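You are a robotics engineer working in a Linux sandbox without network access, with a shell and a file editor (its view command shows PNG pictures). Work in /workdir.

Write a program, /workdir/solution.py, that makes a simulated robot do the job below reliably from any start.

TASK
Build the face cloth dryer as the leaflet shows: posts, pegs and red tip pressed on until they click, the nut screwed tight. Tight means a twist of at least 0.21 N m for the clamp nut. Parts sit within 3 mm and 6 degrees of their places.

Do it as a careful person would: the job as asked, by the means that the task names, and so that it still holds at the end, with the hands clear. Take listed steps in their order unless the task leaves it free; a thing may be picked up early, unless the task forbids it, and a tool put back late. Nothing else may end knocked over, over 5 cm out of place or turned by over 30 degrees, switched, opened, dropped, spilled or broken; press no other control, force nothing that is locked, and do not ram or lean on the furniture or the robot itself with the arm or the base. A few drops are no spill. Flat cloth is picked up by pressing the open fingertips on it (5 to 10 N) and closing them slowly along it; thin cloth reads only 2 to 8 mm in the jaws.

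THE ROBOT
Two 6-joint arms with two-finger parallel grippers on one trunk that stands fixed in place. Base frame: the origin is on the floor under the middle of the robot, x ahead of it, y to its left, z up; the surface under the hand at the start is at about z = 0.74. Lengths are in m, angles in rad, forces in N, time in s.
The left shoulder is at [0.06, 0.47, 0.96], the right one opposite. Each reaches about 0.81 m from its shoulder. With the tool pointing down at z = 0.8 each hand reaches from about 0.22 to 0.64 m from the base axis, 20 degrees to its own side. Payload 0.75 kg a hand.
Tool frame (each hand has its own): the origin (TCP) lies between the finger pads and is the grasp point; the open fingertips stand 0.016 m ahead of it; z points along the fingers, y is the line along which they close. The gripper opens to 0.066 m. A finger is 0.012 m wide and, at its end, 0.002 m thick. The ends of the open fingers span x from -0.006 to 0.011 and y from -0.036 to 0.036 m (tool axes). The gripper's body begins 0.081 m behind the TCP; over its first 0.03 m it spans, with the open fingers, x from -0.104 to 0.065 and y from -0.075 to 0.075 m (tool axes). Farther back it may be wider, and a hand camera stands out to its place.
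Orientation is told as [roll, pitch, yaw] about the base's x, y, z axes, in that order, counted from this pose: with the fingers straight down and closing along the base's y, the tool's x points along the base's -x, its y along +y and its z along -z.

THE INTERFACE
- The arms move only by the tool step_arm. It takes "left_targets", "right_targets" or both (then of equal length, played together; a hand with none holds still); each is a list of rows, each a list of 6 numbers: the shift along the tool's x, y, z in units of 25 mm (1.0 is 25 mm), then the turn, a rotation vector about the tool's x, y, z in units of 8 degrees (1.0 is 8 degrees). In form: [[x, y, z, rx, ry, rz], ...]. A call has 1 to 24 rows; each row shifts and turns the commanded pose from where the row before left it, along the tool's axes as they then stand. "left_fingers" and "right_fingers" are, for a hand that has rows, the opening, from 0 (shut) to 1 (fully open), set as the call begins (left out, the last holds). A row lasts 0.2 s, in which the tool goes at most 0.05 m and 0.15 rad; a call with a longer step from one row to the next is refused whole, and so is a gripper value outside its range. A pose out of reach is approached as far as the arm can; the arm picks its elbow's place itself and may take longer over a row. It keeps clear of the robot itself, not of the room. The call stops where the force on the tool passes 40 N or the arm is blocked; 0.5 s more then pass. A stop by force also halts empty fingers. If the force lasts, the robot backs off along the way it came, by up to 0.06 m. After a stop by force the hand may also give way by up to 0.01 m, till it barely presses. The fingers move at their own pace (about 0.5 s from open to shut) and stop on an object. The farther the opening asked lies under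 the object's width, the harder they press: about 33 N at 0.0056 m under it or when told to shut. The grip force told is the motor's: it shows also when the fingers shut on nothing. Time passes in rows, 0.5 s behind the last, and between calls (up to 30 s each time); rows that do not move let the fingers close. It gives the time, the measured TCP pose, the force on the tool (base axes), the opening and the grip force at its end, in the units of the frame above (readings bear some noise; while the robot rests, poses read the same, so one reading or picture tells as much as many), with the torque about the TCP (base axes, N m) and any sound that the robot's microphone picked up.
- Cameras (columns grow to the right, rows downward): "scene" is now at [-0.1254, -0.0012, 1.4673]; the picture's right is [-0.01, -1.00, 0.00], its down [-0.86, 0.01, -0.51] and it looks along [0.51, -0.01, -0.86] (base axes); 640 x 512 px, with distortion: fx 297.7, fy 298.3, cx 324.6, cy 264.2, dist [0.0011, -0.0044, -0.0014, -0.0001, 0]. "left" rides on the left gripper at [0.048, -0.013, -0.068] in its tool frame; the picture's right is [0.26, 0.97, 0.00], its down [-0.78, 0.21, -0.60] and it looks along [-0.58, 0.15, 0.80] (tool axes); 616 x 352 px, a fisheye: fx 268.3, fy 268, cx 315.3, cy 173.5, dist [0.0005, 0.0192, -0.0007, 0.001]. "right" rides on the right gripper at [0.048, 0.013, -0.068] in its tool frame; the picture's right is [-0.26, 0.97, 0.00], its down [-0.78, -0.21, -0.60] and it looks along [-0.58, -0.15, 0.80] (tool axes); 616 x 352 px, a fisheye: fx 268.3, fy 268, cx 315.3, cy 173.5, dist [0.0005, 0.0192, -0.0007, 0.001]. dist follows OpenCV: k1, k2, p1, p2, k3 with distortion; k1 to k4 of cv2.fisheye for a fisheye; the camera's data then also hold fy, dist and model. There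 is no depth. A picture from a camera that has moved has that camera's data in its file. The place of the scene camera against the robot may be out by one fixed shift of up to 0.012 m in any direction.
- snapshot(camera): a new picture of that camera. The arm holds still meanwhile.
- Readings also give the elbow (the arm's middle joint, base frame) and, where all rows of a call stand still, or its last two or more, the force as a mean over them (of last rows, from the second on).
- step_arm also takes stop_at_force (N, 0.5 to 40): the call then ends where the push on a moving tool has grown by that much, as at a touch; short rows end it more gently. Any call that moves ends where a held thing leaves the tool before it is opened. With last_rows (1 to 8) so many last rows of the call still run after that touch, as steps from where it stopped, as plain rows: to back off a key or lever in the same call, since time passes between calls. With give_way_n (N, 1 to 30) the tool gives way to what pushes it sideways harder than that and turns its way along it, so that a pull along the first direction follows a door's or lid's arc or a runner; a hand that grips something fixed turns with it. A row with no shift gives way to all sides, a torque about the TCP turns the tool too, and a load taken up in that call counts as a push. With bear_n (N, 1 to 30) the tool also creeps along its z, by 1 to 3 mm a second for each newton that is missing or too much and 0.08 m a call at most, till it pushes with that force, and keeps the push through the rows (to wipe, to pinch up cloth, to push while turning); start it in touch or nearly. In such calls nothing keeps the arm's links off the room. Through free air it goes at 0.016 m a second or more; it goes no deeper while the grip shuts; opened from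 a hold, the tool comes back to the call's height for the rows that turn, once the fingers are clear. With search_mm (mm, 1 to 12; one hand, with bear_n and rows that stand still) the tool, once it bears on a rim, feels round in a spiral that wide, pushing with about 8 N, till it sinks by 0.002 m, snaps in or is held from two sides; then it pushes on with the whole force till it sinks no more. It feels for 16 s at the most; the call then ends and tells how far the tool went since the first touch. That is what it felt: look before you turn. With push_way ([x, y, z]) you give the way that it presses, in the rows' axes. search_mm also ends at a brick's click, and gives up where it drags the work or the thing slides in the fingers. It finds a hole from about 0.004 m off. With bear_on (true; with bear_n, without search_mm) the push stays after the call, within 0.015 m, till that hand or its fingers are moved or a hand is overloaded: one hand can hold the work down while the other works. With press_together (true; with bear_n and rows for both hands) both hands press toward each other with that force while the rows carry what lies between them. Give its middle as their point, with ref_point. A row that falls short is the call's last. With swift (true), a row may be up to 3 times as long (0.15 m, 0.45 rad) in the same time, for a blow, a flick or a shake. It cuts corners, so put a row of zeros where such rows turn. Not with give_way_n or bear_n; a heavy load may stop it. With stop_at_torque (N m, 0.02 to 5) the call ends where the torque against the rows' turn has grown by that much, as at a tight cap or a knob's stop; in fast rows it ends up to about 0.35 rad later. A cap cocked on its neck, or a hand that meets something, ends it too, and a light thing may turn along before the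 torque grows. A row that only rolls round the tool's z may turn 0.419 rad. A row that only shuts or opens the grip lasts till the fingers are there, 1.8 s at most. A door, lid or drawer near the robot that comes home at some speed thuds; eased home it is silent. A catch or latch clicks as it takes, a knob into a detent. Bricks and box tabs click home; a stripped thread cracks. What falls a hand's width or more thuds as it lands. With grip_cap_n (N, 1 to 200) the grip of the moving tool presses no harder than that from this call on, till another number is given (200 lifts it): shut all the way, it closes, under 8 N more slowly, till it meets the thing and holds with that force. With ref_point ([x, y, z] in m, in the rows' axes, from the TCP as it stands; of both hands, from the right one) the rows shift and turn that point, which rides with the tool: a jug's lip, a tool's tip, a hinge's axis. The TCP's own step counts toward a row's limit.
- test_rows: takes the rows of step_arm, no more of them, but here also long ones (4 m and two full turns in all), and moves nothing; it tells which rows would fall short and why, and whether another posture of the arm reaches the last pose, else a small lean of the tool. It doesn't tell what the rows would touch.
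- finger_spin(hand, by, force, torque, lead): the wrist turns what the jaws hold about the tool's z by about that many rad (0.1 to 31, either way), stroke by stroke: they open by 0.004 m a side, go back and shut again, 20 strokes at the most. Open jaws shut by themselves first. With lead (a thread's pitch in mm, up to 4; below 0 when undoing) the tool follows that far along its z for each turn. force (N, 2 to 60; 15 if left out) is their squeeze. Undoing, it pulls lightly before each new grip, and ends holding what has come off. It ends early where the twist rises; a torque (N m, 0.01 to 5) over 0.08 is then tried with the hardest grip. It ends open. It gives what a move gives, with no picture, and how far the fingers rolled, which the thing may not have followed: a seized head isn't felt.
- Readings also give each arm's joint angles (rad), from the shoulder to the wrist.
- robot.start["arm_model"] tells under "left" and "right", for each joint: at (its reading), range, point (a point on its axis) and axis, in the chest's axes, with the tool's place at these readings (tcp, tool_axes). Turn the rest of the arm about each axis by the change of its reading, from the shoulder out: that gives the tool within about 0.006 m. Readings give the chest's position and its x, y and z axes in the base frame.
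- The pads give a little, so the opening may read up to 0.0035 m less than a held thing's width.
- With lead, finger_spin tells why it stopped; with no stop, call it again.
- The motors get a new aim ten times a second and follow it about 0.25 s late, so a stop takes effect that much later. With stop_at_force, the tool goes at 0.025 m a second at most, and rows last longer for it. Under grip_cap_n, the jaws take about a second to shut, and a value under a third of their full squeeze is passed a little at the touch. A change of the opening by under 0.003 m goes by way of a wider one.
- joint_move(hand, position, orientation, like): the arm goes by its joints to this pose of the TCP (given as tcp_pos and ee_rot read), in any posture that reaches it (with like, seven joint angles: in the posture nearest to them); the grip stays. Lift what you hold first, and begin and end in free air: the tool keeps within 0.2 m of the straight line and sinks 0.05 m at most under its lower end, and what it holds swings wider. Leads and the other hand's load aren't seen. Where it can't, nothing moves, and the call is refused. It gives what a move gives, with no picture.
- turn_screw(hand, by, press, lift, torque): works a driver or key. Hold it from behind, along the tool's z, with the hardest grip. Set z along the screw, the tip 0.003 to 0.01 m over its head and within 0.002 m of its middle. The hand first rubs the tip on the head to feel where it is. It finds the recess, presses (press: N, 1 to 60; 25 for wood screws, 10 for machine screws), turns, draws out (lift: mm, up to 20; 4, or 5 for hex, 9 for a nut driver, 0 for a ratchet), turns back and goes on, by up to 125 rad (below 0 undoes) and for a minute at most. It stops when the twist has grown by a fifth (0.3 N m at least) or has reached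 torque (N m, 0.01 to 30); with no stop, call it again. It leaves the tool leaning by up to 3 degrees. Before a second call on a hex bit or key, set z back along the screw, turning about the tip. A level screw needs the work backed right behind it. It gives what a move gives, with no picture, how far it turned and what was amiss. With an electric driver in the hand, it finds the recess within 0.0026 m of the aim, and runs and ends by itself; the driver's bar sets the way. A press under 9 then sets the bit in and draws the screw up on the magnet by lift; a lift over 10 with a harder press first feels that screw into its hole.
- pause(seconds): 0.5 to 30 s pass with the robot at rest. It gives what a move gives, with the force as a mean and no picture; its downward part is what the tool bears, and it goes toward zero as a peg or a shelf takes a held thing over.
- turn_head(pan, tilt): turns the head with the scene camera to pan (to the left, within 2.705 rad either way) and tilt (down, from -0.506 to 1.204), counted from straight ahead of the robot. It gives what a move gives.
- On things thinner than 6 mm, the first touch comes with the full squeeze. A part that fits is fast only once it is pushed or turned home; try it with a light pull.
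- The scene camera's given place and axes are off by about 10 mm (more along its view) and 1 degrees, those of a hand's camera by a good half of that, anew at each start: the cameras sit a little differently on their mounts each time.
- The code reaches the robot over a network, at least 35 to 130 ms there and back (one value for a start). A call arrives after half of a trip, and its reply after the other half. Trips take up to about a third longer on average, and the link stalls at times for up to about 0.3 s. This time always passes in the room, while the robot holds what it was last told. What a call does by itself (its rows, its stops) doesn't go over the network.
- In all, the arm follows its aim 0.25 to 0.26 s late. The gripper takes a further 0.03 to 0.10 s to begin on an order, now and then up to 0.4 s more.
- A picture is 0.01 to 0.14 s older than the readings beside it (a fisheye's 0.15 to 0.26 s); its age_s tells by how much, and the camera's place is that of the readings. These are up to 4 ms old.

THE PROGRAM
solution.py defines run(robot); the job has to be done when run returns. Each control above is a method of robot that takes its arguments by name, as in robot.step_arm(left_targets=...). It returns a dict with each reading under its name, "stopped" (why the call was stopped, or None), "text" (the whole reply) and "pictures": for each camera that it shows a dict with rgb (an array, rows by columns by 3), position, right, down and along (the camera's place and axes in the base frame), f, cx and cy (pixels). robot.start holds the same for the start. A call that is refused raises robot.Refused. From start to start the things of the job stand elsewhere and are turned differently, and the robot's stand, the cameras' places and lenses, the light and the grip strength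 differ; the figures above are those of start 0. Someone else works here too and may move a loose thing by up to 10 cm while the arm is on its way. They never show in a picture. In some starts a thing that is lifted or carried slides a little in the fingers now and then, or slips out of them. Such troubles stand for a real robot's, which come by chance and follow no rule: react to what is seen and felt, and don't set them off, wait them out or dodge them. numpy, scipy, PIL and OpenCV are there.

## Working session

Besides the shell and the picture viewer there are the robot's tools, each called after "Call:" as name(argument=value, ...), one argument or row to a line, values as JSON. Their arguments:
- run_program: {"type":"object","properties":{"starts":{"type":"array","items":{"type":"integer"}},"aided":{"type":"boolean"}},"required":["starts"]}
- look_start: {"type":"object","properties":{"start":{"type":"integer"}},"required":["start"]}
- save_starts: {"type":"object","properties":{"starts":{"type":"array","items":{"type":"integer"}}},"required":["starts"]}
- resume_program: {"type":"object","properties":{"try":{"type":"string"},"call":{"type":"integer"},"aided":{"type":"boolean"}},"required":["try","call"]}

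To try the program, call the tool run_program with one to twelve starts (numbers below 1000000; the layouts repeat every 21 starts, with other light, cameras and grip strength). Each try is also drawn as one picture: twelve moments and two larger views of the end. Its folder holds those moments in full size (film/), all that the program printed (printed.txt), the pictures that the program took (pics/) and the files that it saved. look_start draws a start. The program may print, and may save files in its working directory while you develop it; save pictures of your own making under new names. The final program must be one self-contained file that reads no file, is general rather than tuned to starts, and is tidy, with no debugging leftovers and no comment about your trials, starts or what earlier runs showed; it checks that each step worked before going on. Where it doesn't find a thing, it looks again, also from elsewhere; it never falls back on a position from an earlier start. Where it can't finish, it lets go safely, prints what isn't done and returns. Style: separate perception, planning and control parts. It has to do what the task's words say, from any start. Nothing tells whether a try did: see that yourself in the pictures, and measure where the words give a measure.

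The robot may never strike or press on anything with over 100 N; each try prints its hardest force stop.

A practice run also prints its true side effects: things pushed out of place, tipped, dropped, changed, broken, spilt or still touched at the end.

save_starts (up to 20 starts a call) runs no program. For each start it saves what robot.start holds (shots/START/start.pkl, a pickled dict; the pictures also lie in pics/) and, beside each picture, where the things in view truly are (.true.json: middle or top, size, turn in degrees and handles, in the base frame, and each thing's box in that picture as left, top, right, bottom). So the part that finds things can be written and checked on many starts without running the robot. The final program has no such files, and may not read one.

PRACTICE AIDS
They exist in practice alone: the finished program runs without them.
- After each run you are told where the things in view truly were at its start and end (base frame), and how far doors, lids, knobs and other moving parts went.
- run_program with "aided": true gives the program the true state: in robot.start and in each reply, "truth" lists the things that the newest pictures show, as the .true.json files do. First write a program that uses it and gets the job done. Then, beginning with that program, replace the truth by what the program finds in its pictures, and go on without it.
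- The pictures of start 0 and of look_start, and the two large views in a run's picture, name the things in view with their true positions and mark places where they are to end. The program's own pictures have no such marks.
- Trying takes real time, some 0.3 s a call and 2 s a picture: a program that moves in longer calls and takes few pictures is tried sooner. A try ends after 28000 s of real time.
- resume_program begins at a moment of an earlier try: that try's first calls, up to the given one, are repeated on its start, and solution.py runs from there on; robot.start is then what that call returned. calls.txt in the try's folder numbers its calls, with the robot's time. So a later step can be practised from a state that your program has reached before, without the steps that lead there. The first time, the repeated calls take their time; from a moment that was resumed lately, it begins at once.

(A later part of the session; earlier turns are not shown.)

```bash
cd /workdir; cat src/k_task.py
```

```text
# ======================================================================
# The job
# ======================================================================

def note(*words):
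    print(*words)


def in_lane(part, lane):
    return part.kind.cloud.room(part.pose[None], lane, 9 * MM)[0] < 8 * MM


class Builder:
    PATIENCE = 12

    def __init__(self, robot):
        self.rng = np.random.default_rng(0)
        self.world = World(make_hands(robot.start))
        self.link = Link(robot, self.world.hands)
        self.planner = Planner(self.world, self.rng)
        self.mover = Mover(self.link, self.world, self.rng)
        self.scout = Scout(self.link, self.world, self.planner, self.mover, self.rng)
        self.servos, self.glances = self.mover.servos, []

    # ---- taking, handing over and putting down

    def close_on(self, hand, part, grip, width, gap, approach=None, span=None):
        """Bring the open fingers from where they hover to a grip, or askew of it to straddle a wider span, and shut them."""
        approach, span = (grip, width) if approach is None else (approach, span)
        servo, goal, self.glances = self.servos[hand], part.pose @ approach, []
        try:
            for back, step, tolerance in ((12, 12, [1.2, 1.2, 3]), (0, 5, [1.8, 1.8, 1.3])):
                if servo.line(goal @ shift(z=-back * MM), step * MM, span + 2 * gap if back else None):
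                    raise Trouble(f"the fingers are blocked on their way to the {part.name}")
                servo.settle(goal @ shift(z=-back * MM), np.array(tolerance) * MM, 2)
            miss = (inv(goal) @ hand.tool)[:3, 3]
            servo.fingers(0)
            note("  grip", part.name, hand.name, "miss", np.round(miss / MM, 1), "width %.1f/%.1f" % (hand.opening / MM, width / MM))
            if not width - 5 * MM < hand.opening < span + 3.5 * MM:
                raise Trouble(f"the fingers missed the {part.name}")
        except Trouble:
            part.failures += 1
            servo.fingers(max(span, hand.opening) + 2 * gap)
            servo.line(hand.tool @ shift(z=-self.planner.HOVER))
            raise
        hand.load, hand.grip, hand.width = part, grip @ shift(*miss * [1, 0, 1]), width

    def let_go(self, hand, gap=Kind.GAP):
        servo, hand.load = self.servos[hand], None
        servo.fingers(hand.width + 2 * gap)
        servo.line(hand.tool @ shift(z=-self.planner.BACK - 5 * MM))

    def as_expected(self, hand, part):
        """Measure a part that lies on the table from where a hand hovers; False if it lies otherwise than was thought."""
        expected, picture = part.pose, self.link.picture(hand)
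        earlier = [glance for seen, glance in self.glances if seen is part][-2:]
        self.scout.measure([picture] + earlier, {part: spread([3, 3, 1], [3, 3, 4])}, reconsider=True)
        share = support([picture], part, self.world.things(part))[0]
        self.glances.append((part, picture))
        note("  look", part.name, "%.2f" % share, fmt(offset(part.pose, expected)))
        if share < self.scout.PLAIN - 0.08 * part.doubts:
            part.pose, part.doubts, self.glances = expected, part.doubts + 1, []
            if part.colour:
                part.lose()
            raise Trouble(f"the {part.name} is not where it was seen")
        return not part.shape.differs(part.pose, expected)

    def take(self, part, choices, i):
        """Close on a part that lies on the table; False if that has to be planned anew."""
        hand = choices.hand
        approach, span, _, index = (column[i] for column in part.kind.approaches)
        part.pose = choices.poses[i]
        hover = part.pose @ approach @ shift(z=-self.planner.HOVER)
        q, narrow = hand.nearest(hover, choices.postures[i]), span + 2 * choices.gaps[i]
        roomy = gripper_room(hover[None], WIDE_OPEN, self.world.obstacles())[0] > 7 * MM
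        self.mover.make_room(hand, [q, choices.postures[i]])
        self.mover.travel(hand, q, WIDE_OPEN if roomy else narrow)
        if not self.as_expected(hand, part):
            return False
        self.close_on(hand, part, part.kind.grips[index], part.kind.widths[index], choices.gaps[i], approach, span)
        part.setbacks = 0
        return True

    def pick(self, part, choices, i):
        if not self.take(part, choices, i):
            return None
        hand = choices.hand
        self.servos[hand].line(raised(hand.tool, self.planner.LIFT + 3 * MM))
        return hand

    def put_down(self, hand, poses):
        """Put the held part down in one of these poses or, failing that, on a free place."""
        part, servo = hand.load, self.servos[hand]
        near = (spot for lying in self.planner.ways_to_lie(hand)
                for spot in islice(self.planner.handy_spots(part, hand, self.world.foot.middle, lying=lying), 12))
        while True:
            choice = self.planner.placings(hand, part, poses, joining=False, held=True) if len(poses) else None
            if choice and np.isfinite(choice.costs[0]):
                break
            poses = next(near, None)
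            if poses is None:
                raise Trouble(f"there is no place for the {part.name}")
        q = hand.nearest(raised(choice.poses[0], self.planner.LIFT) @ hand.grip, choice.postures[0])
        self.mover.make_room(hand, [q, choice.postures[0]])
        self.mover.travel(hand, q)
        servo.line(raised(choice.poses[0], 7 * MM) @ hand.grip)
        servo.line(raised(choice.poses[0], -2 * MM) @ hand.grip, step=3 * MM)
        rested = shift(*(part.middle - apply(choice.poses[0], part.shape.middle)) * [1, 1, 0]) @ choice.poses[0]
        self.let_go(hand, choice.gaps[0])
        part.pose = rested
        if max(R[2] @ rested[2, :3] for R in part.shape.rests) < 0.999:
            part.lose()
        elif self.scout.measure([self.link.picture(hand)], {part: spread([4, 4, 1], [3, 3, 6])})[0] < self.scout.SURE:
            part.pose = rested

    def hand_over(self, giver, costs, copies):
        """Pass the held part to the other hand, in the cheapest of its grips that both arms can meet for."""
        part, taker = giver.load, giver.other
        kind = part.kind
        for i in varied(kind.grips, costs + 0.3 * part.failures * self.rng.random(len(costs)), 8):
            grip = kind.shape.copies[copies[i]] @ kind.grips[i]
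            meeting = self.planner.meeting(giver, grip)
            if meeting:
                break
        else:
            raise Trouble(f"the hands cannot meet to pass the {part.name}")
        self.mover.make_room(giver, [meeting[0]])
        self.mover.travel(giver, meeting[0])
        hover = taker.nearest(part.pose @ grip @ shift(z=-self.planner.HOVER), meeting[1])
        self.mover.travel(taker, hover, 50 * MM, may_send_away=False)
        pictures = [self.link.picture(giver), self.link.picture(taker)]
        before = part.pose
        share, = self.scout.measure(pictures, {part: held_doubt(giver) + spread(2.5, 0.5)}, anchor=1, reconsider=True)
        note("  meet", part.name, "%.2f" % share, np.round(offset(part.pose, before) / ([MM] * 3 + [DEG] * 3), 1))
        if share < self.scout.FAINT:
            part.pose, part.failures = before, part.failures + 1
            raise Trouble(f"the {part.name} is not seen in the {giver.name} hand")
        giver.grip = inv(part.pose) @ giver.tool
        if part.shape.differs(part.pose, before) and np.linalg.norm(offset(part.pose, before)[3:]) > 0.4:
            return giver
        part.pose = part.pose @ kind.shape.copies[copies[i]]
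        giver.grip = inv(part.pose) @ giver.tool
        self.close_on(taker, part, kind.grips[i], kind.widths[i], kind.GAP)
        self.let_go(giver)
        return taker

    def fetch(self, parts, places):
        """Get one of these like parts into a hand, in a grip that is fit for joining it at one of the places."""
        planner, kind = self.planner, parts[0].kind
        goals = [parent.pose @ seat for parent, seat in places]
        levels = planner.prospects(parts[0], goals)
        hand, handovers = next((hand for hand in self.world.hands if hand.load), None), 0
        for _ in range(10):
            if not hand:
                known = [part for part in parts if part.pose is not None and not part.parent]
                if not known:
                    raise Trouble(f"no {parts[0].name} is to be found")
                cost, part, choices, i = planner.best_pick(known, levels[-1])
                note(" pick", parts[0].name, "%.2f" % cost, choices and choices.hand.name,
                     [[round(float(level[h].min()), 2) for h in self.world.hands] for level in levels])
                if kind.stands and cost > planner.REGRASP + 0.5:
                    if self.ferry(known[0], levels[0], cost):
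                        continue
                if not np.isfinite(cost) or part.failures % 3 == 2:
                    if self.drag(part if np.isfinite(cost) else known[0]):
                        continue
                if not np.isfinite(cost):
                    raise Trouble(f"there is no way to take the {parts[0].name}")
                hand, handovers = self.pick(part, choices, i), 0
                continue
            direct = planner.placings(hand, hand.load, goals, joining=True, held=True).costs[0]
            if kind.stands:
                return hand
            costs, copies = planner.partners(kind, hand.grip, hand.width)
            costs = costs + planner.HANDOVER + kind.weakness + levels[1 if handovers % 3 == 0 else 0][hand.other]
            note("  direct %.2f handover %.2f" % (direct, costs.min()))
            if np.isfinite(direct) and direct <= costs.min() + 0.2:
                return hand
            hand, handovers = self.hand_over(hand, costs, copies), handovers + 1
        raise Trouble(f"the {parts[0].name} could not be brought into a good grip")

    def move(self, part, poses, choices, i):
        hand = self.pick(part, choices, i)
        if hand:
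            self.put_down(hand, poses)

    def ferry(self, part, onward, direct_cost=np.inf):
        """Move a part to where it is easier to take, if that is worth it."""
        for cost, poses in self.planner.ferry_spots(part, onward):
            first, choices, i = self.planner.best_move(part, poses)
            note("  ferry %.2f + %.2f" % (first, cost))
            if 0.5 * first + self.planner.REGRASP + cost < direct_cost:
                self.move(part, poses, choices, i)
                return True
        return False

    def drag(self, part):
        """Draw a part that is hard to take to a better place, with the shut fingertips pressed on it; False if there is no way."""
        plan = self.planner.dragging(part)
        if not plan:
            return False
        hand, q, tool, way = plan
        servo, expected, hover = self.servos[hand], part.middle, hand.nearest(raised(tool, self.planner.LIFT), q)
        self.mover.make_room(hand, [hover, q])
        self.mover.travel(hand, hover, 30 * MM)
        if not self.as_expected(hand, part):
            return True
        tool, self.glances = shift(*part.middle - expected) @ tool, []
        note("  drag", part.name, part.middle, way, q)
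        servo.line(raised(tool, 8 * MM), opening=0.0)
        servo.settle(raised(tool, 8 * MM), np.array([1.5, 1.5, 3]) * MM, 2)
        servo.line(tool, 3 * MM)
        servo.press(tool[:3, 3], -np.outer([2, 4, 4], EZ), -np.outer([1, 1, 1], EZ))
        note("  pressed", fmt(offset(hand.tool, tool)))
        servo.line(shift(*way) @ hand.tool, 5 * MM, force=1.5 * unit(way) - 4 * EZ)
        note("  dragged", fmt(offset(hand.tool, tool)))
        servo.line(raised(hand.tool, self.planner.LIFT))
        part.pose, part.failures = shift(*way / 2) @ part.pose, 0
        part.lose()
        self.scout.search_missing(part.name)
        return True

    # ---- making room for the dryer

    def tidy(self, part, dryer, lane):
        """Move a part if it lies in the foot's lane, or if it would be hard to take once the dryer stands."""
        world, planner, kind = self.world, self.planner, part.kind
        anyhow = onward = {hand: np.zeros(len(kind.grips)) for hand in world.hands}
        with world.imagining(dryer, part.name):
            if kind.stands:
                onward = planner.prospects(part, [dryer[part.name][0].pose])[0]

        def later(poses=None):
            with world.imagining(dryer, part.name):
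                return planner.best_pick([part], onward, poses)[0] - min(costs.min() for costs in onward.values())

        for _ in range(5):
            if part.pose is None:
                return
            now, then, blocking = planner.best_pick([part], anyhow)[0], later(), in_lane(part, lane)
            if now > 2 and min(hand.reach(part.middle) for hand in world.hands) > 0.66 and self.drag(part):
                continue
            if not blocking and (then < 1 or then < now + 0.7):
                return
            note(" tidy", part.name, part.middle, "lane" if blocking else "later %.1f" % then)
            receiver = min(world.hands, key=lambda hand: onward[hand].min() + 10 * hand.reach(part.middle))
            best = (np.inf,)
            for poses in islice(planner.handy_spots(part, receiver, dryer["foot"][0].middle, lane), 8):
                if not kind.stands or later(poses) < (2 if blocking else min(2, then - 0.6)):
                    best = min(best, (*planner.best_move(part, poses), poses), key=lambda option: option[0])
                if best[0] < 1:
                    break
            if np.isfinite(best[0]):
                hand = self.pick(part, *best[1:3])
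                if hand:
                    with world.imagining(dryer, part.name):
                        choice = planner.placings(hand, part, best[3], joining=False, held=True)
                    self.put_down(hand, choice.poses[:1] if np.isfinite(choice.costs[0]) else best[3])
                continue
            own = {receiver: anyhow[receiver], receiver.other: anyhow[receiver] + np.inf}
            if not ((blocking or then > 2.5) and self.ferry(part, own, planner.best_pick([part], own)[0] + planner.REGRASP)):
                return

    def place_foot(self):
        """Slide the foot to where both hands can work on it, once the way is clear."""
        world, foot = self.world, self.world.foot
        for attempt in range(7):
            site = self.planner.foot_site() if attempt < 6 else foot.pose[:3, 3]
            note("site", site, "from", foot.pose[:3, 3], [round(float(h.reach(site)), 3) for h in world.hands])
            way = (site - foot.pose[:3, 3]) * [1, 1, 0]
            lane = [foot.moved(shift(*way * share) @ foot.pose) for share in np.linspace(0.1, 1, 10)]
            there = np.linalg.norm(way) < 5 * MM
            if there or not attempt or any(in_lane(part, lane) for part in world.loose()):
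                for part in world.loose():
                    self.tidy(part, world.finished(site), lane)
            if there:
< truncated lines 279-375 >
...       break
                troubles = 0
            except Exception as trouble:
                print("trying again:", trouble)
                note(traceback.format_exc()) if not isinstance(trouble, Trouble) else None
                troubles += 1
        self.finish()


def fmt(twist):
    return np.round(twist / ([MM] * 3 + [DEG] * 3), 1)


class Joining:
    """Puts the part that a hand holds on its seat, while the other hand watches."""

    PECKS = np.array([[0, 0], [0, 0], [0, 0], [1, 0], [-1, 0], [0, 1], [0, -1]]) * 1.6 * MM

    def __init__(self, builder, hand, places):
        self.builder, self.hand, self.part, self.servo = builder, hand, hand.load, builder.servos[hand]
        self.kind, self.world, self.link = self.part.kind, builder.world, builder.link
        self.choice = builder.planner.placings(hand, self.part, [parent.pose @ seat for parent, seat in places], joining=True, held=True)
        if not np.isfinite(self.choice.costs[0]):
            raise Trouble(f"the {self.part.name} cannot be joined in this grip")
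        self.parent = places[self.choice.which[0]][0]
        self.seat = inv(self.parent.pose) @ self.choice.poses[0]
        self.watched, self.clicks, self.aside = False, self.link.clicks, np.zeros(2)
        self.postures = self.sweep()

    @property
    def home(self):
        return self.parent.pose @ self.seat

    def tool_at(self, height):
        return self.home @ shift(*self.aside, height) @ self.hand.grip

    def astray(self):
        """The twist from the seat to the part, in the seat's axes."""
        return offset(inv(self.home) @ self.part.pose, np.eye(4))

    @property
    def fast(self):
        return self.link.clicks > self.clicks

    @property
    def inside(self):
        astray = self.astray()
        return np.linalg.norm(astray[:2]) < 5 * MM and astray[2] < self.kind.entry - 3 * MM and np.linalg.norm(astray[3:5]) < 10 * DEG

    @property
    def done(self):
        return self.fast if self.kind.clicks else self.astray()[2] < self.kind.slack

    # ---- looking

    def watch(self, eye):
        """Bring the other hand to where it sees the joint across the sight from this eye; tell whether it got there."""
        points = apply(self.home, grid([-0.006, -0.006, 0.004], [0.006, 0.006, self.kind.entry + 0.016], 0.012).reshape(-1, 3))
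        there = self.builder.scout.watch(self.hand.other, points, eye, self.hand, self.postures)
        self.watched |= there
        return there

    def pictures(self, wider=False):
        """A picture from each hand and, if asked, one more from elsewhere."""
        pictures = [self.link.picture(eye) for eye in (self.hand, self.hand.other)[:1 + self.watched]]
        if wider and self.watch(pictures[-1].pose[:3, 3]):
            pictures.append(self.link.picture(self.hand.other))
        return pictures

    def look(self, pictures, doubts, guesses=None):
        """Measure the part and its counterpart against each other; tell whether both are confirmed.

        Of the fits with each of the doubts from each of the guesses, a later one has to be plainly better to be preferred.
        """
        hand, part, scout = self.hand, self.part, self.builder.scout
        post, hub = (self.world.parts[name][0] for name in ("threaded post", "hub"))
        guide = together([post, hub] if hub.parent and self.parent in (post, hub) else [self.parent])
        before, was, fits = part.pose, guide.pose, []
        if self.inside and not guesses:
            part.pose = shift(*self.home[:3, :2] @ -self.astray()[:2]) @ before
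            fits.append((scout.measure_joined(pictures, part, guide), part.pose, guide.pose))
        for doubt, guess in product(doubts, guesses or [before]):
            part.pose, guide.pose = guess, was
            both = {part: doubt, guide: spread([2.5, 2.5, 2], [0.8, 0.8, 3])}
            shares = scout.measure(pictures[::-1], both, anchor=-1) if guesses else scout.measure(pictures, both)
            fits.append((shares, part.pose, guide.pose))
        note("  fits", *[np.round(fit[0], 2) for fit in fits]) if len(fits) > 1 else None
        shares, part.pose, guide.pose = fits[np.argmax([sum(fit[0]) - 0.04 * i for i, fit in enumerate(fits)])]
        seen = min(shares[:1 + self.watched]) > Scout.SURE
        note("  moved", fmt(offset(part.pose, before)))
        if seen:
            self.world.correct(guide.members[0], guide.pose)
        else:
            part.pose = before
        if hand.load:
            hand.grip = inv(part.pose) @ hand.tool
        note("  joint", np.round(shares, 2), fmt(offset(guide.pose, was)), "astray", fmt(self.astray()))
        return seen

    def find(self, pictures):
        """Look for the held part, with ever wider doubts."""
        hand, doubt = self.hand, square_up(self.hand)
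        pads = hand.tool @ shift(*FINGERTIP - EZ * 4 * MM)
        turned = [pads @ frame(ry(angle * DEG)) @ inv(pads) @ self.part.pose for angle in (20, -20, 40, -40)]
        return (self.look(pictures, [doubt / 16, doubt]) or self.look(pictures, [4 * doubt, 9 * held_doubt(hand)])
                or self.look(pictures, [2 * doubt], turned))

    def confirm(self, pictures=None):
        """Measure the held part against its counterpart, and make sure that it can still be joined."""
        hand, part = self.hand, self.part
        if not (self.find(pictures or self.pictures()) or self.find(self.pictures(wider=True))):
            raise Trouble(f"the {part.name} and the {self.parent.name} are not seen as expected")
        if np.linalg.norm(self.astray()[3:]) > 25 * DEG:
            raise Trouble(f"the {part.name} has turned in the fingers")
        tool = self.tool_at(0)
        roomy = gripper_room(tool[None], hand.width, self.world.obstacles(part))[0] > -0.7 * MM
        if not (self.inside or roomy and np.isfinite(hand.strain(hand.nearest(tool, hand.joints)))):
            raise Trouble(f"the {part.name} cannot be joined as it lies in the fingers")

    def check(self):
        """Look for the part in its joint, once the fingers are off it."""
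        part, pictures = self.part, self.pictures()
        guesses = [part.pose] * (part.pose is not None) + [self.home @ shift(z=self.kind.entry * share) for share in (0.1, 0.6, 1)]
        for guess in guesses:
            part.pose = guess
            if self.look(pictures, [spread([2, 2, 4], [2, 2, 4])]) and np.linalg.norm(self.astray()[:2]) < 4 * MM:
                break
        else:
            part.pose = self.home
            if not self.fast:
                part.lose()
                raise Trouble(f"the {part.name} is not on its seat")
        note("  RESULT", part.name, "clicks", self.link.clicks - self.clicks, fmt(self.astray()))

    # ---- moving

    def sweep(self):
        """The postures that the arm takes at work, with the first at the joint's mouth and the last well over it."""
        return [self.hand.nearest(T, self.choice.postures[0]) for T in
                (self.tool_at(self.kind.entry), self.tool_at(0), self.tool_at(0) @ shift(z=-Planner.BACK),
                 self.tool_at(self.kind.lift))]

    def approach(self):
        hand, mover = self.hand, self.builder.mover
        mover.make_room(hand, self.postures)
        mover.travel(hand, self.postures[-1])
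        self.watch((hand.rig.tool(self.postures[0]) @ hand.rig.mount)[:3, 3])
        pictures = self.pictures()
        if self.parent.name == "arm":
            self.builder.scout.measure_crown(pictures)
        self.confirm(pictures)

    def hover(self, height, tolerance):
        """Come to a height over the seat, centred to within the tolerance."""
        self.servo.settle(self.tool_at(height), np.array([tolerance, tolerance, 2 * MM]), 4, inv(self.hand.grip)[:3, 3])

    def push(self, height, force):
        """Bear toward a height over the seat while the push leans round in a circle, so that the bevels guide the part."""
        around, axes = np.vstack([np.c_[regular(10, 1.0), np.zeros(10)], np.zeros((2, 3))]), self.home[:3, :3].T
        forces = min(0.3 * force, 2.5) * around - force * EZ
        self.servo.press(self.part.pose[:3, 3], forces @ axes, (around - EZ) @ axes, self.tool_at(height))
        note("  push %2d" % force, fmt(self.astray()))

    def enter(self):
        """Set the part on the mouth of the joint and push; tell whether it went in."""
        entry = self.kind.entry
        self.hover(entry + 3.5 * MM, 0.8 * MM)
        note("  hover  ", fmt(self.astray()), np.round(self.aside / MM, 1))
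        self.clicks = self.link.clicks
        self.servo.touch(self.tool_at(entry - 2 * MM), np.array([0.5, 0.5, 1.5]) * MM, inv(self.hand.grip)[:3, 3])
        note("  touch  ", fmt(self.astray()))
        for force in (4, 8):
            self.push(entry - 2 * MM, force)
            if self.fast or self.astray()[2] < entry - 4 * MM:
                return True
        return False

    def insert(self):
        """Try where the joint is seen, then where it is seen from more sides, then round about."""
        kind = self.kind
        if kind.clear > kind.entry:
            self.servo.line(self.tool_at(kind.clear + 8 * MM))
            self.confirm()
            self.hover(kind.clear + 4 * MM, 1.2 * MM)
        for i, self.aside in enumerate(self.PECKS):
            self.servo.line(self.tool_at(kind.entry + 7 * MM))
            self.confirm(self.pictures(wider=i or self.part.setbacks))
            if self.enter():
                return
        raise Trouble(f"the {self.part.name} does not go in")

    def drive(self, forces):
        """Push the part down to its seat, harder only where it sticks, and on till it clicks if it is one that does."""
        level = 0
        for _ in range(10):
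            height = self.astray()[2]
            self.push(max(height - 6 * MM, 0), forces[level])
            if self.fast if self.kind.clicks else level and self.astray()[2] < 2 * MM:
                break
            level += self.astray()[2] > height - 1.5 * MM or self.astray()[2] < 3 * MM
            if level == len(forces) or self.astray()[2] < -3 * MM:
                break
        self.servo.relax()

    def fasten(self):
        """Drive the part home; harder only once it is seen to be in its joint, for it may slide or turn in the fingers."""
        for forces in ((4,) if self.kind.clicks else (4, 8), (8, 13), (13, 19, 26)):
            if not self.fast:
                self.drive(forces)
            if self.fast:
                return
            self.confirm()
            if not self.inside:
                self.confirm(self.pictures(wider=True))
            if not self.inside:
                raise Trouble(f"the {self.part.name} has missed its joint")
            if self.done:
                return

    def run(self):
        builder, hand, part, gap = self.builder, self.hand, self.part, self.choice.gaps[0]
        self.approach()
        for attempt in range(4):
            try:
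                builder.close_on(hand, part, shift(z=MM) @ hand.grip, hand.width, gap) if attempt else self.insert()
                self.fasten()
            except Trouble as trouble:
                if hand.load and not self.fast and (self.kind.clicks or not self.inside):
                    self.servo.line(raised(hand.tool, self.kind.lift - self.astray()[2]), 5 * MM)
                    raise
                print(trouble)
            builder.let_go(hand, gap)
            self.check()
            if self.done:
                break
        else:
            part.fault = f"the {part.name} is not surely home"
        part.parent, part.seat = self.parent, self.seat
        if part.name == "hub":
            self.parent.pose = part.pose @ inv(self.seat)


class Screwing(Joining):
    """Sets the nut on its thread, runs it down with a light grip and turns it tight with a firm one."""

    TIGHT, TORQUE = 0.29, 0.33
    LIGHT_GRIP, FULL_GRIP = 10, 200
    fast = done = False

    def sweep(self):
        postures = super().sweep()
        return postures[:1] + [q + [0, 0, 0, 0, 0, roll] for q in postures[:2] for roll in np.arange(1, 8) * np.pi / 4] + postures[1:]

    def roll_range(self):
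        """How far the wrist can roll back and on from where it is."""
        rolls, q = np.arange(0, 3.0, 0.05), self.hand.joints
        free = np.isfinite(self.hand.strain(np.c_[np.tile(q[:5] + [0, 0, 0, 0, 0.02], (len(rolls), 1)), rolls]))
        return np.array([-1, 1]) * rolls[free].max(initial=1.0) - q[5]

    def bear(self):
        down = -self.home[None, :3, 2].repeat(2, 0)
        self.servo.press(self.part.pose[:3, 3], 3 * down, down)

    def regrip(self):
        """Let go, roll back, look, and take the nut lightly with the wrist's axis on the rod's."""
        hand, part, servo = self.hand, self.part, self.servo
        servo.relax()
        hand.load = None
        servo.fingers(hand.width + 16 * MM)
        servo.roll(self.roll_range()[0])
        if not self.look(self.pictures(), [spread([1, 1, 3], [1.5, 1.5, 1])]):
            raise Trouble("the nut is not seen on its thread")
        upright = turn_onto(hand.tool[:3, 2], -self.home[:3, 2]) @ hand.tool[:3, :3]
        tip = EZ * FINGERTIP[2]
        goal = frame(upright, apply(self.home, EZ * (self.astray()[2] + 4.5 * MM))) @ shift(*-tip)
        servo.settle(goal, np.array([0.8, 0.8, 1.3]) * MM, 4, tip)
        servo.fingers(0, grip_cap_n=self.LIGHT_GRIP)
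        note("  regrip", fmt(offset(goal, hand.tool)), "%.1f" % (hand.opening / MM))
        hand.load, hand.grip = part, inv(part.pose) @ hand.tool

    def tighten(self):
        """Turn slowly with a firm grip; tell whether the nut then withstands the torque."""
        self.servo.fingers(0, grip_cap_n=self.FULL_GRIP)
        for _ in range(4):
            if self.roll_range()[1] > 0.6 and self.servo.roll(0.5, 0.025, stop_at_torque=self.TORQUE):
                if self.servo.twist(self.TIGHT):
                    return True
            note("  slow", self.hand.joints[5], self.link.reading[self.hand.name + "_wrist_torque"])
        return False

    def fasten(self):
        hand, servo = self.hand, self.servo
        if not self.fast:
            self.drive((4, 8))
        try:
            for _ in range(14):
                self.bear()
                self.fast = True
                stopped = servo.roll(self.roll_range()[1], stop_at_torque=0.15)
                note("  STROKE", stopped, hand.joints[5], fmt(self.astray()), self.link.reading[hand.name + "_wrist_torque"])
                self.done = bool(stopped) and self.astray()[2] < 5.5 * MM and self.tighten()
                if self.done:
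                    break
                self.regrip()
            servo.relax()
        finally:
            servo.fingers(hand.width + 2 * Kind.GAP, grip_cap_n=self.FULL_GRIP)
            hand.load = None
        for arm in self.world.parts["arm"]:
            arm.pose = arm.parent.pose @ arm.seat if arm.parent else arm.pose


def run(robot):
    Builder(robot).build()
```

```bash
cd /workdir; sed -n 275,380p src/k_task.py; cat src/j_scout.py
```

```text
            if there or not attempt or any(in_lane(part, lane) for part in world.loose()):
                for part in world.loose():
                    self.tidy(part, world.finished(site), lane)
            if there:
                return
            if not any(in_lane(part, lane) for part in world.loose()):
                self.slide_foot(way)

    def slide_foot(self, way):
        foot, best = self.world.foot, (np.inf,)
        for hand in self.world.hands:
            choices = self.planner.pickings(hand, foot)
            costs, postures = choices.costs + foot.kind.flaws, choices.postures
            for share in np.linspace(0.1, 1, 10):
                ends = shift(*way * share) @ choices.poses @ foot.kind.grips
                postures, before = hand.nearest(ends, postures), postures
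                costs += np.where(np.abs(postures - before).max(1) < 0.4, 0.15 * hand.strain(postures), np.inf)
            costs += np.where(gripper_room(ends, WIDE_OPEN, self.world.obstacles(foot)) > 5 * MM, 0, np.inf)
            best = min(best, (costs.min(), choices, costs.argmin()), key=lambda option: option[0])
        if not np.isfinite(best[0]):
            raise Trouble("no hand can slide the foot")
        if not self.take(foot, *best[1:]):
            return
        hand = best[1].hand
        servo, goal, level = self.servos[hand], shift(*way) @ hand.tool, foot.pose
        try:
            servo.line(goal)
            for force in np.arange(4, 22, 1.5):
                left = (goal - hand.tool)[:3, 3] * [1, 1, 0]
                if left @ unit(way) < 3 * MM or servo.press(foot.middle, force * unit([way] * 2), unit([left] * 2), goal):
                    break
            servo.relax()
        finally:
            self.let_go(hand, 8 * MM)
            foot.pose = shift(*(foot.pose[:2, 3] - level[:2, 3])) @ level
        share, = self.scout.measure([self.link.picture(hand)], {foot: spread([5, 5, 0.5], [0.2, 0.2, 12])})
        note("  foot %.2f" % share, foot.pose[:3, 3])
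        if share < self.scout.FAINT:
            foot.lose()
            raise Trouble("the foot is not where it was slid to")

    # ---- joining

    def add(self, name, places):
        """Join one more part of this name at one of the places."""
        hand = self.fetch(self.world.parts[name], places)
        (Screwing if name == "nut" else Joining)(self, hand, places).run()

    # ---- the whole job

    def next_step(self):
        """Do the next thing that the leaflet asks for; False if there is none."""
        world = self.world
        if not world.surveyed:
            self.scout.survey()
            world.surveyed = True
        elif not world.foot_placed:
            self.place_foot()
            world.foot_placed = True
        elif world.open_steps():
            self.add(*world.open_steps()[0])
        else:
            return False
        return True

    def recover(self):
        """Put down what is not wanted or keeps failing in its present grip, and look for what is missing."""
        world = self.world
        if world.surveyed and world.open_steps():
            wanted = world.open_steps()[0][0] if world.foot_placed else "foot"
            for hand in world.hands:
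                if hand.load:
                    hand.load.setbacks += 1
                    if hand.load.name != wanted or hand.load.colour and hand.load.setbacks % 4 == 0:
                        self.put_down(hand, [])
            self.scout.search_missing(wanted)
            if world.foot.pose is None:
                raise Trouble("the foot is not to be found")

    def finish(self):
        """Leave the hands empty and clear, and tell what is not done."""
        world = self.world
        for hand in sorted(world.hands, key=lambda hand: not hand.load):
            try:
                if hand.load:
                    self.put_down(hand, [])
                self.mover.rest(hand)
            except Exception as trouble:
                print(f"the {hand.name} arm stays where it is:", trouble)
        undone = [f"{name} ({len(places)} to go)" for name, places in world.open_steps()]
        undone += [part.fault for part in world.built() if part.fault]
        print("not done: " + ", ".join(undone) if undone else "the dryer is built")

    def build(self):
        troubles = 0
        while troubles < self.PATIENCE:
            try:
                if troubles:
                    self.recover()
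                if not self.next_step():
                    break
                troubles = 0
            except Exception as trouble:
                print("trying again:", trouble)
                note(traceback.format_exc()) if not isinstance(trouble, Trouble) else None
                troubles += 1


# ======================================================================
# Looking: taking pictures where they are needed, and keeping the world up to date
# ======================================================================

def held_doubt(hand):
    """How far a held part may lie from where it is thought to: it can slide on the pads and turn between them."""
    tool = hand.tool
    to_middle = about_origin(apply(tool, FINGERTIP) - hand.load.middle)
    return to_middle @ spread([3, 1, 3], [4, 8, 2.5], tool[:3, :3]) @ to_middle.T


def square_up(hand):
    """Lay the pads flat on a part that is held for joining, with its axis along or across them; tell the doubt that is left."""
    part, closing, tip = hand.load, hand.tool[:3, 1], apply(hand.tool, FINGERTIP)
    axis = part.pose[:3, 2]
    along = abs(axis @ closing) > 0.7
    across = hand.tool[:3, 2] if along else unit(axis - closing * (axis @ closing))
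    part.pose = frame(turn_onto(axis, closing * np.sign(axis @ closing) if along else across), tip) @ shift(*-tip) @ part.pose
    hand.grip, to_middle = inv(part.pose) @ hand.tool, about_origin(tip - part.middle)
    turns = [0.7, 8, 0.7 if along else 3]
    return to_middle @ spread([3, 0.7, 3], turns, np.c_[np.cross(closing, across), closing, across]) @ to_middle.T


class Scout:
    FAINT, SURE, PLAIN = 0.35, 0.45, 0.57

    def __init__(self, link, world, planner, mover, rng):
        self.link, self.world, self.planner, self.mover, self.rng = link, world, planner, mover, rng
        self.overview = None
        self.lenses = {hand: Picture(link.robot.start["pictures"][hand.name], hand.rig, hand.joints, WIDE_OPEN)
                       for hand in world.hands}

    def _layer(self, height):
        """An obstacle that stands for all that may lie on the table unseen."""
        return Body("unseen", slab_shape(0, 700, 0, 1500, -20, height), pose=self.world.table.pose)

    def _corners(self):
        world = self.world
        return (np.array([world.front_edge - 0.01, world.table.pose[1, 3] + 0.02]),
                np.array([world.rack.middle[0] + 0.27, world.board.middle[1] + 0.3]))

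    def survey(self):
        """Find the boards, learn the errors of both arms and their cameras, and find every part."""
        world = self.world
        for hand in world.hands:
            self.mover.travel(hand, hand.rest, WIDE_OPEN, [self._layer(150)], may_send_away=False)
        self.overview = self._find_furniture()
        pictures = self._tour(*self._corners(), 16)
        self._calibrate(pictures, self.overview)
        self._find(pictures, *self._corners())
        every = [body for body in world.things(world.leaflet) if body.colour]
        Fit(pictures, {body: spread(3, 5) if isinstance(body, Part) else spread([3, 3, 0.3], [0.1, 0.1, 1]) for body in every},
            world.things(*every), rigs=[hand.rig for hand in world.hands]).run((), (2, 1.5, 1.2))
        if self.missing():
            self._search(*self._corners(), 12)

    def _find_furniture(self):
        world = self.world
        for pan, tilt in ((-0.1, 0.95), (-0.1, 0.8), (0.1, 1.05)):
            self.link.call("turn_head", pan=pan, tilt=tilt)
            picture = self.link.scene_picture()
            balance_white(picture.rig, [picture], world.height)
            boards = self._boards_in(picture)
            if not boards:
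                continue
            world.board.pose, world.rack.pose = (board.pose for board in boards)
            world.leaflet.pose = find_leaflet(picture, world.leaflet.shape, world.height, world.rack.pose)
            corner = self._table_corner([picture])
            if corner is not None and world.leaflet.pose is not None:
                world.set_table(corner @ shift(y=15 * MM))
                self._expect_posts()
                return picture
        raise Trouble("the table and its two boards are not to be seen")

    def _boards_in(self, picture):
        """Copies of the board and of the rack, placed where the picture shows them; none if it does not."""
        world = self.world
        boards = [body.moved(middle @ shift(*-body.shape.middle[:2]))
                  for body, middle in zip((world.board, world.rack), find_boards(picture, world.height) or ())]
        if boards:
            Fit([picture], {body: spread([12, 12, 0.5], [0.1, 0.1, 2]) for body in boards}, steady=True).run((8, 5, 3), (2, 1.5))
        return boards

    def _table_corner(self, pictures):
        """The frame at the table's near right corner, or None."""
        x, y, z = *self.world.rack.pose[:2, 3], self.world.height
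        front = find_table_edge(pictures, shift(x - 0.08, y, z), (-0.3, 0.6))
        side = find_table_edge(pictures, frame(rz(np.pi / 2), (x, y - 0.42, z)), (-0.4, 0.04))
        return None if front is None or side is None else front @ shift(y=apply(inv(front), side[:3, 3])[1])

    def _expect_posts(self):
        for name, y in (("short post", 0.0), ("threaded post", -60 * MM)):
            self.world.parts[name][0].pose = self.world.board.pose @ frame(rz(np.pi / 2), (0, y, 0))

    def _tour(self, low, high, count):
        """Pictures of a stretch of the table, from the hands that hold nothing."""
        world, unseen = self.world, [self._layer(55)]
        hands = [hand for hand in world.hands if not hand.load]
        cells = grid([*low, world.height], [*high, world.height], max(np.max(high - low) / 45, 0.01)).reshape(-1, 3)
        pictures = []
        for hand, postures in self.planner.survey_views(hands, self.lenses, cells, count, world.obstacles() + unseen).items():
            for q in postures:
                try:
                    self.mover.make_room(hand, [q])
                    self.mover.travel(hand, q, WIDE_OPEN, unseen)
                    pictures.append(self.link.picture(hand))
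                except Trouble as trouble:
                    print("a view is left out:", trouble)
            if postures:
                self.mover.rest(hand)
        return pictures

    def _calibrate(self, pictures, overview):
        """Fit the rigs to the fingers and the boards, then the other fixed things to the pictures."""
        world, rigs = self.world, [hand.rig for hand in self.world.hands]
        for rig in rigs:
            own = [picture for picture in pictures if picture.rig is rig]
            balance_white(rig, own, world.height)
            Fit(own[:4], {}, rigs=[rig], steady=True).run((40, 25, 15, 8), (4, 3, 2))
            for picture in own:
                picture.refresh()
            balance_white(rig, own, world.height)
        boards = {body: spread([15, 15, 0.3], [0.1, 0.1, 2]) for body in (world.board, world.rack)}
        Fit(pictures, boards, rigs=rigs).run((50, 35, 20, 12, 8, 5), (4, 3, 2, 1.5, 1.2))
        Fit(pictures, {world.leaflet: spread([20, 20, 0.5], [0.1, 0.1, 3])}, steady=True).run((25, 15, 8, 4), (3, 2))
        Fit([overview], {body: spread(0.1, 0.01) for body in boards}, rigs=[overview.rig], steady=True).run((12, 8, 5, 3), (2, 1.5))
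        corner = self._table_corner(pictures + [overview])
        if corner is not None:
            world.set_table(corner)
        self._expect_posts()
        for name in ("short post", "threaded post"):
            post = world.parts[name][0]
            Fit(best_pictures(pictures, post, 5), {post: spread([1.5, 1.5, 0.7], [1, 1, 2])}, world.things(post)).run()
        for lens in self.lenses.values():
            lens.refresh()

    def _find(self, pictures, low, high):
        """Look for all parts that have no known place."""
        world = self.world
        finder = Finder(pictures, world.things(), world.height, self.rng)
        for name in ("foot", "dish", "hub", "cover", "coupler", "red tip", "nut", "peg", "arm"):
            missing = [part for part in world.parts[name] if part.pose is None]
            if missing:
                near = np.maximum(low, [world.front_edge + 0.01, -9]) if missing[0].colour == "dark" else low
                finder.find(missing, near, high, upright=missing[0].kind.stands)

    def missing(self):
        return [part for parts in self.world.parts.values() for part in parts if part.pose is None]

    def _search(self, low, high, count):
        """Look for the missing parts on a stretch of the table, from new viewpoints."""
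        low, high = np.maximum(low, self._corners()[0]), np.minimum(high, self._corners()[1])
        if (high > low).all():
            note(" search", [part.name for part in self.missing()], low, high)
            self._find(self._tour(low, high, count), low, high)

    def _follow_boards(self):
        """If someone has moved a board, measure it anew, with all that lay on it."""
        world = self.world
        for hand in world.hands:
            self.mover.rest(hand)
        picture = self.link.scene_picture(self.overview.rig)
        for board, seen in zip((world.board, world.rack), self._boards_in(picture)):
            change, others = seen.pose @ inv(board.pose), world.built()
            corners = apply(board.pose, board.shape.corners[-1])
            note(" board", board.name, np.abs(apply(change, corners) - corners).max(), support([picture], seen, others), support([picture], board, others))
            if np.abs(apply(change, corners) - corners).max() < 12 * MM or (
                    support([picture], seen, others)[0] < support([picture], board, others)[0] + 0.1):
                continue
            lying = world.loose(*(hand.load for hand in world.hands))
            riders = [part for part in lying if ground_at(part.middle[None], [board], 0.0)[0]]
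            for body in [board] + riders:
                body.pose = change @ body.pose
            low, high = board.middle[:2] - 0.22, board.middle[:2] + 0.22
            pictures = self._tour(np.maximum(low, self._corners()[0]), high, 10)
            Fit(pictures, {board: spread([8, 8, 0.3], [0.1, 0.1, 1.5])}, steady=True).run((20, 12, 8, 5), (3, 2, 1.5, 1.2))
            for part in riders:
                part.pose = board.pose @ inv(seen.pose) @ part.pose
            for part in lying:
                if part.colour and (np.abs(part.middle - board.middle) < 0.21).all():
                    part.pose = None
            self._find(pictures, np.maximum(low, self._corners()[0]), high)

    def search_missing(self, wanted):
        """Look for parts that were just lost, first near by; and all over the table if none of the wanted name is at hand."""
        world = self.world
        lost = [part for part in self.missing() if part.last_seen is not None]
        if lost or not any(hand.load for hand in world.hands):
            self._follow_boards()
        for part in lost:
            if part.pose is None:
                self._search(part.last_seen[:2] - 0.14, part.last_seen[:2] + 0.14, 5)
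            part.last_seen = None
        spare = [part for part in world.parts[wanted] if part.pose is not None and not part.parent]
        if not spare or world.foot.pose is None or any(part.pose is None for part in lost):
            self._search(*self._corners(), 12)

    def measure(self, pictures, doubts, anchor=0, reconsider=False):
        """Fit bodies to the pictures, exactly so in one picture's frame; tell how well each is confirmed."""
        others = self.world.things(*(member for body in doubts for member in body.members))
        Fit(pictures, doubts, others, anchor=pictures[anchor], jitter=7).lock_on(self.rng).run((), (1.5, 1.2, 1.2))
        for body in doubts:
            if reconsider and body.shape.spine is not None:
                Judge(pictures, body, others).reconsider(body)
            if body.shape.symmetry == 6 and len(body.members) == 1:
                body.pose = body.pose @ frame(rz(turn_of_holes(pictures, body, others + list(doubts))))
        return [support(pictures, body, others + list(doubts))[0] for body in doubts]

    def measure_joined(self, pictures, part, guide):
        """Fit a part and the guide that it is in as one body, then each by itself within the joint's play."""
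        pair, relative = together(guide.members + [part]), inv(guide.pose) @ part.pose
        self.measure(pictures, {pair: spread(3, [1, 1, 3])})
        guide.pose, part.pose = pair.pose, pair.pose @ relative
        return self.measure(pictures, {part: spread([0.7, 0.7, 2.5], [2, 2, 3]), guide: spread([0.5, 0.5, 1.5], 0.3)})

    def measure_crown(self, pictures):
        """Measure the threaded post with all that it carries, which turns a little in its joints."""
        post = self.world.parts["threaded post"][0]
        crown = together(self.world.above(post))
        share, = self.measure(pictures, {crown: spread([3, 3, 2], [1, 1, 8])})
        note("  crown %.2f" % share, fmt(offset(crown.pose, post.pose)))
        if share > self.FAINT:
            self.world.correct(post, crown.pose)

    def watch(self, hand, points, eye, acting, postures):
        """Bring a hand to where it sees these points across the sight from an eye, clear of the acting hand in all those postures."""
        world = self.world
        sweep = [body for q in postures for body in acting.bodies(q)]
        blockers = acting.bodies(postures[0]) + [body for body in world.things(acting.load) if body.middle[2] > 0.8]
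        for depth in (0.1, 0.15, 0.25):
            q = self.planner.best_view(hand, points, blockers, world.obstacles() + sweep, eye, depth)
            try:
                if q is not None:
                    self.mover.travel(hand, q, WIDE_OPEN, may_send_away=False)
                    return True
            except Trouble as trouble:
                print("a view is left out:", trouble)
        return False
```

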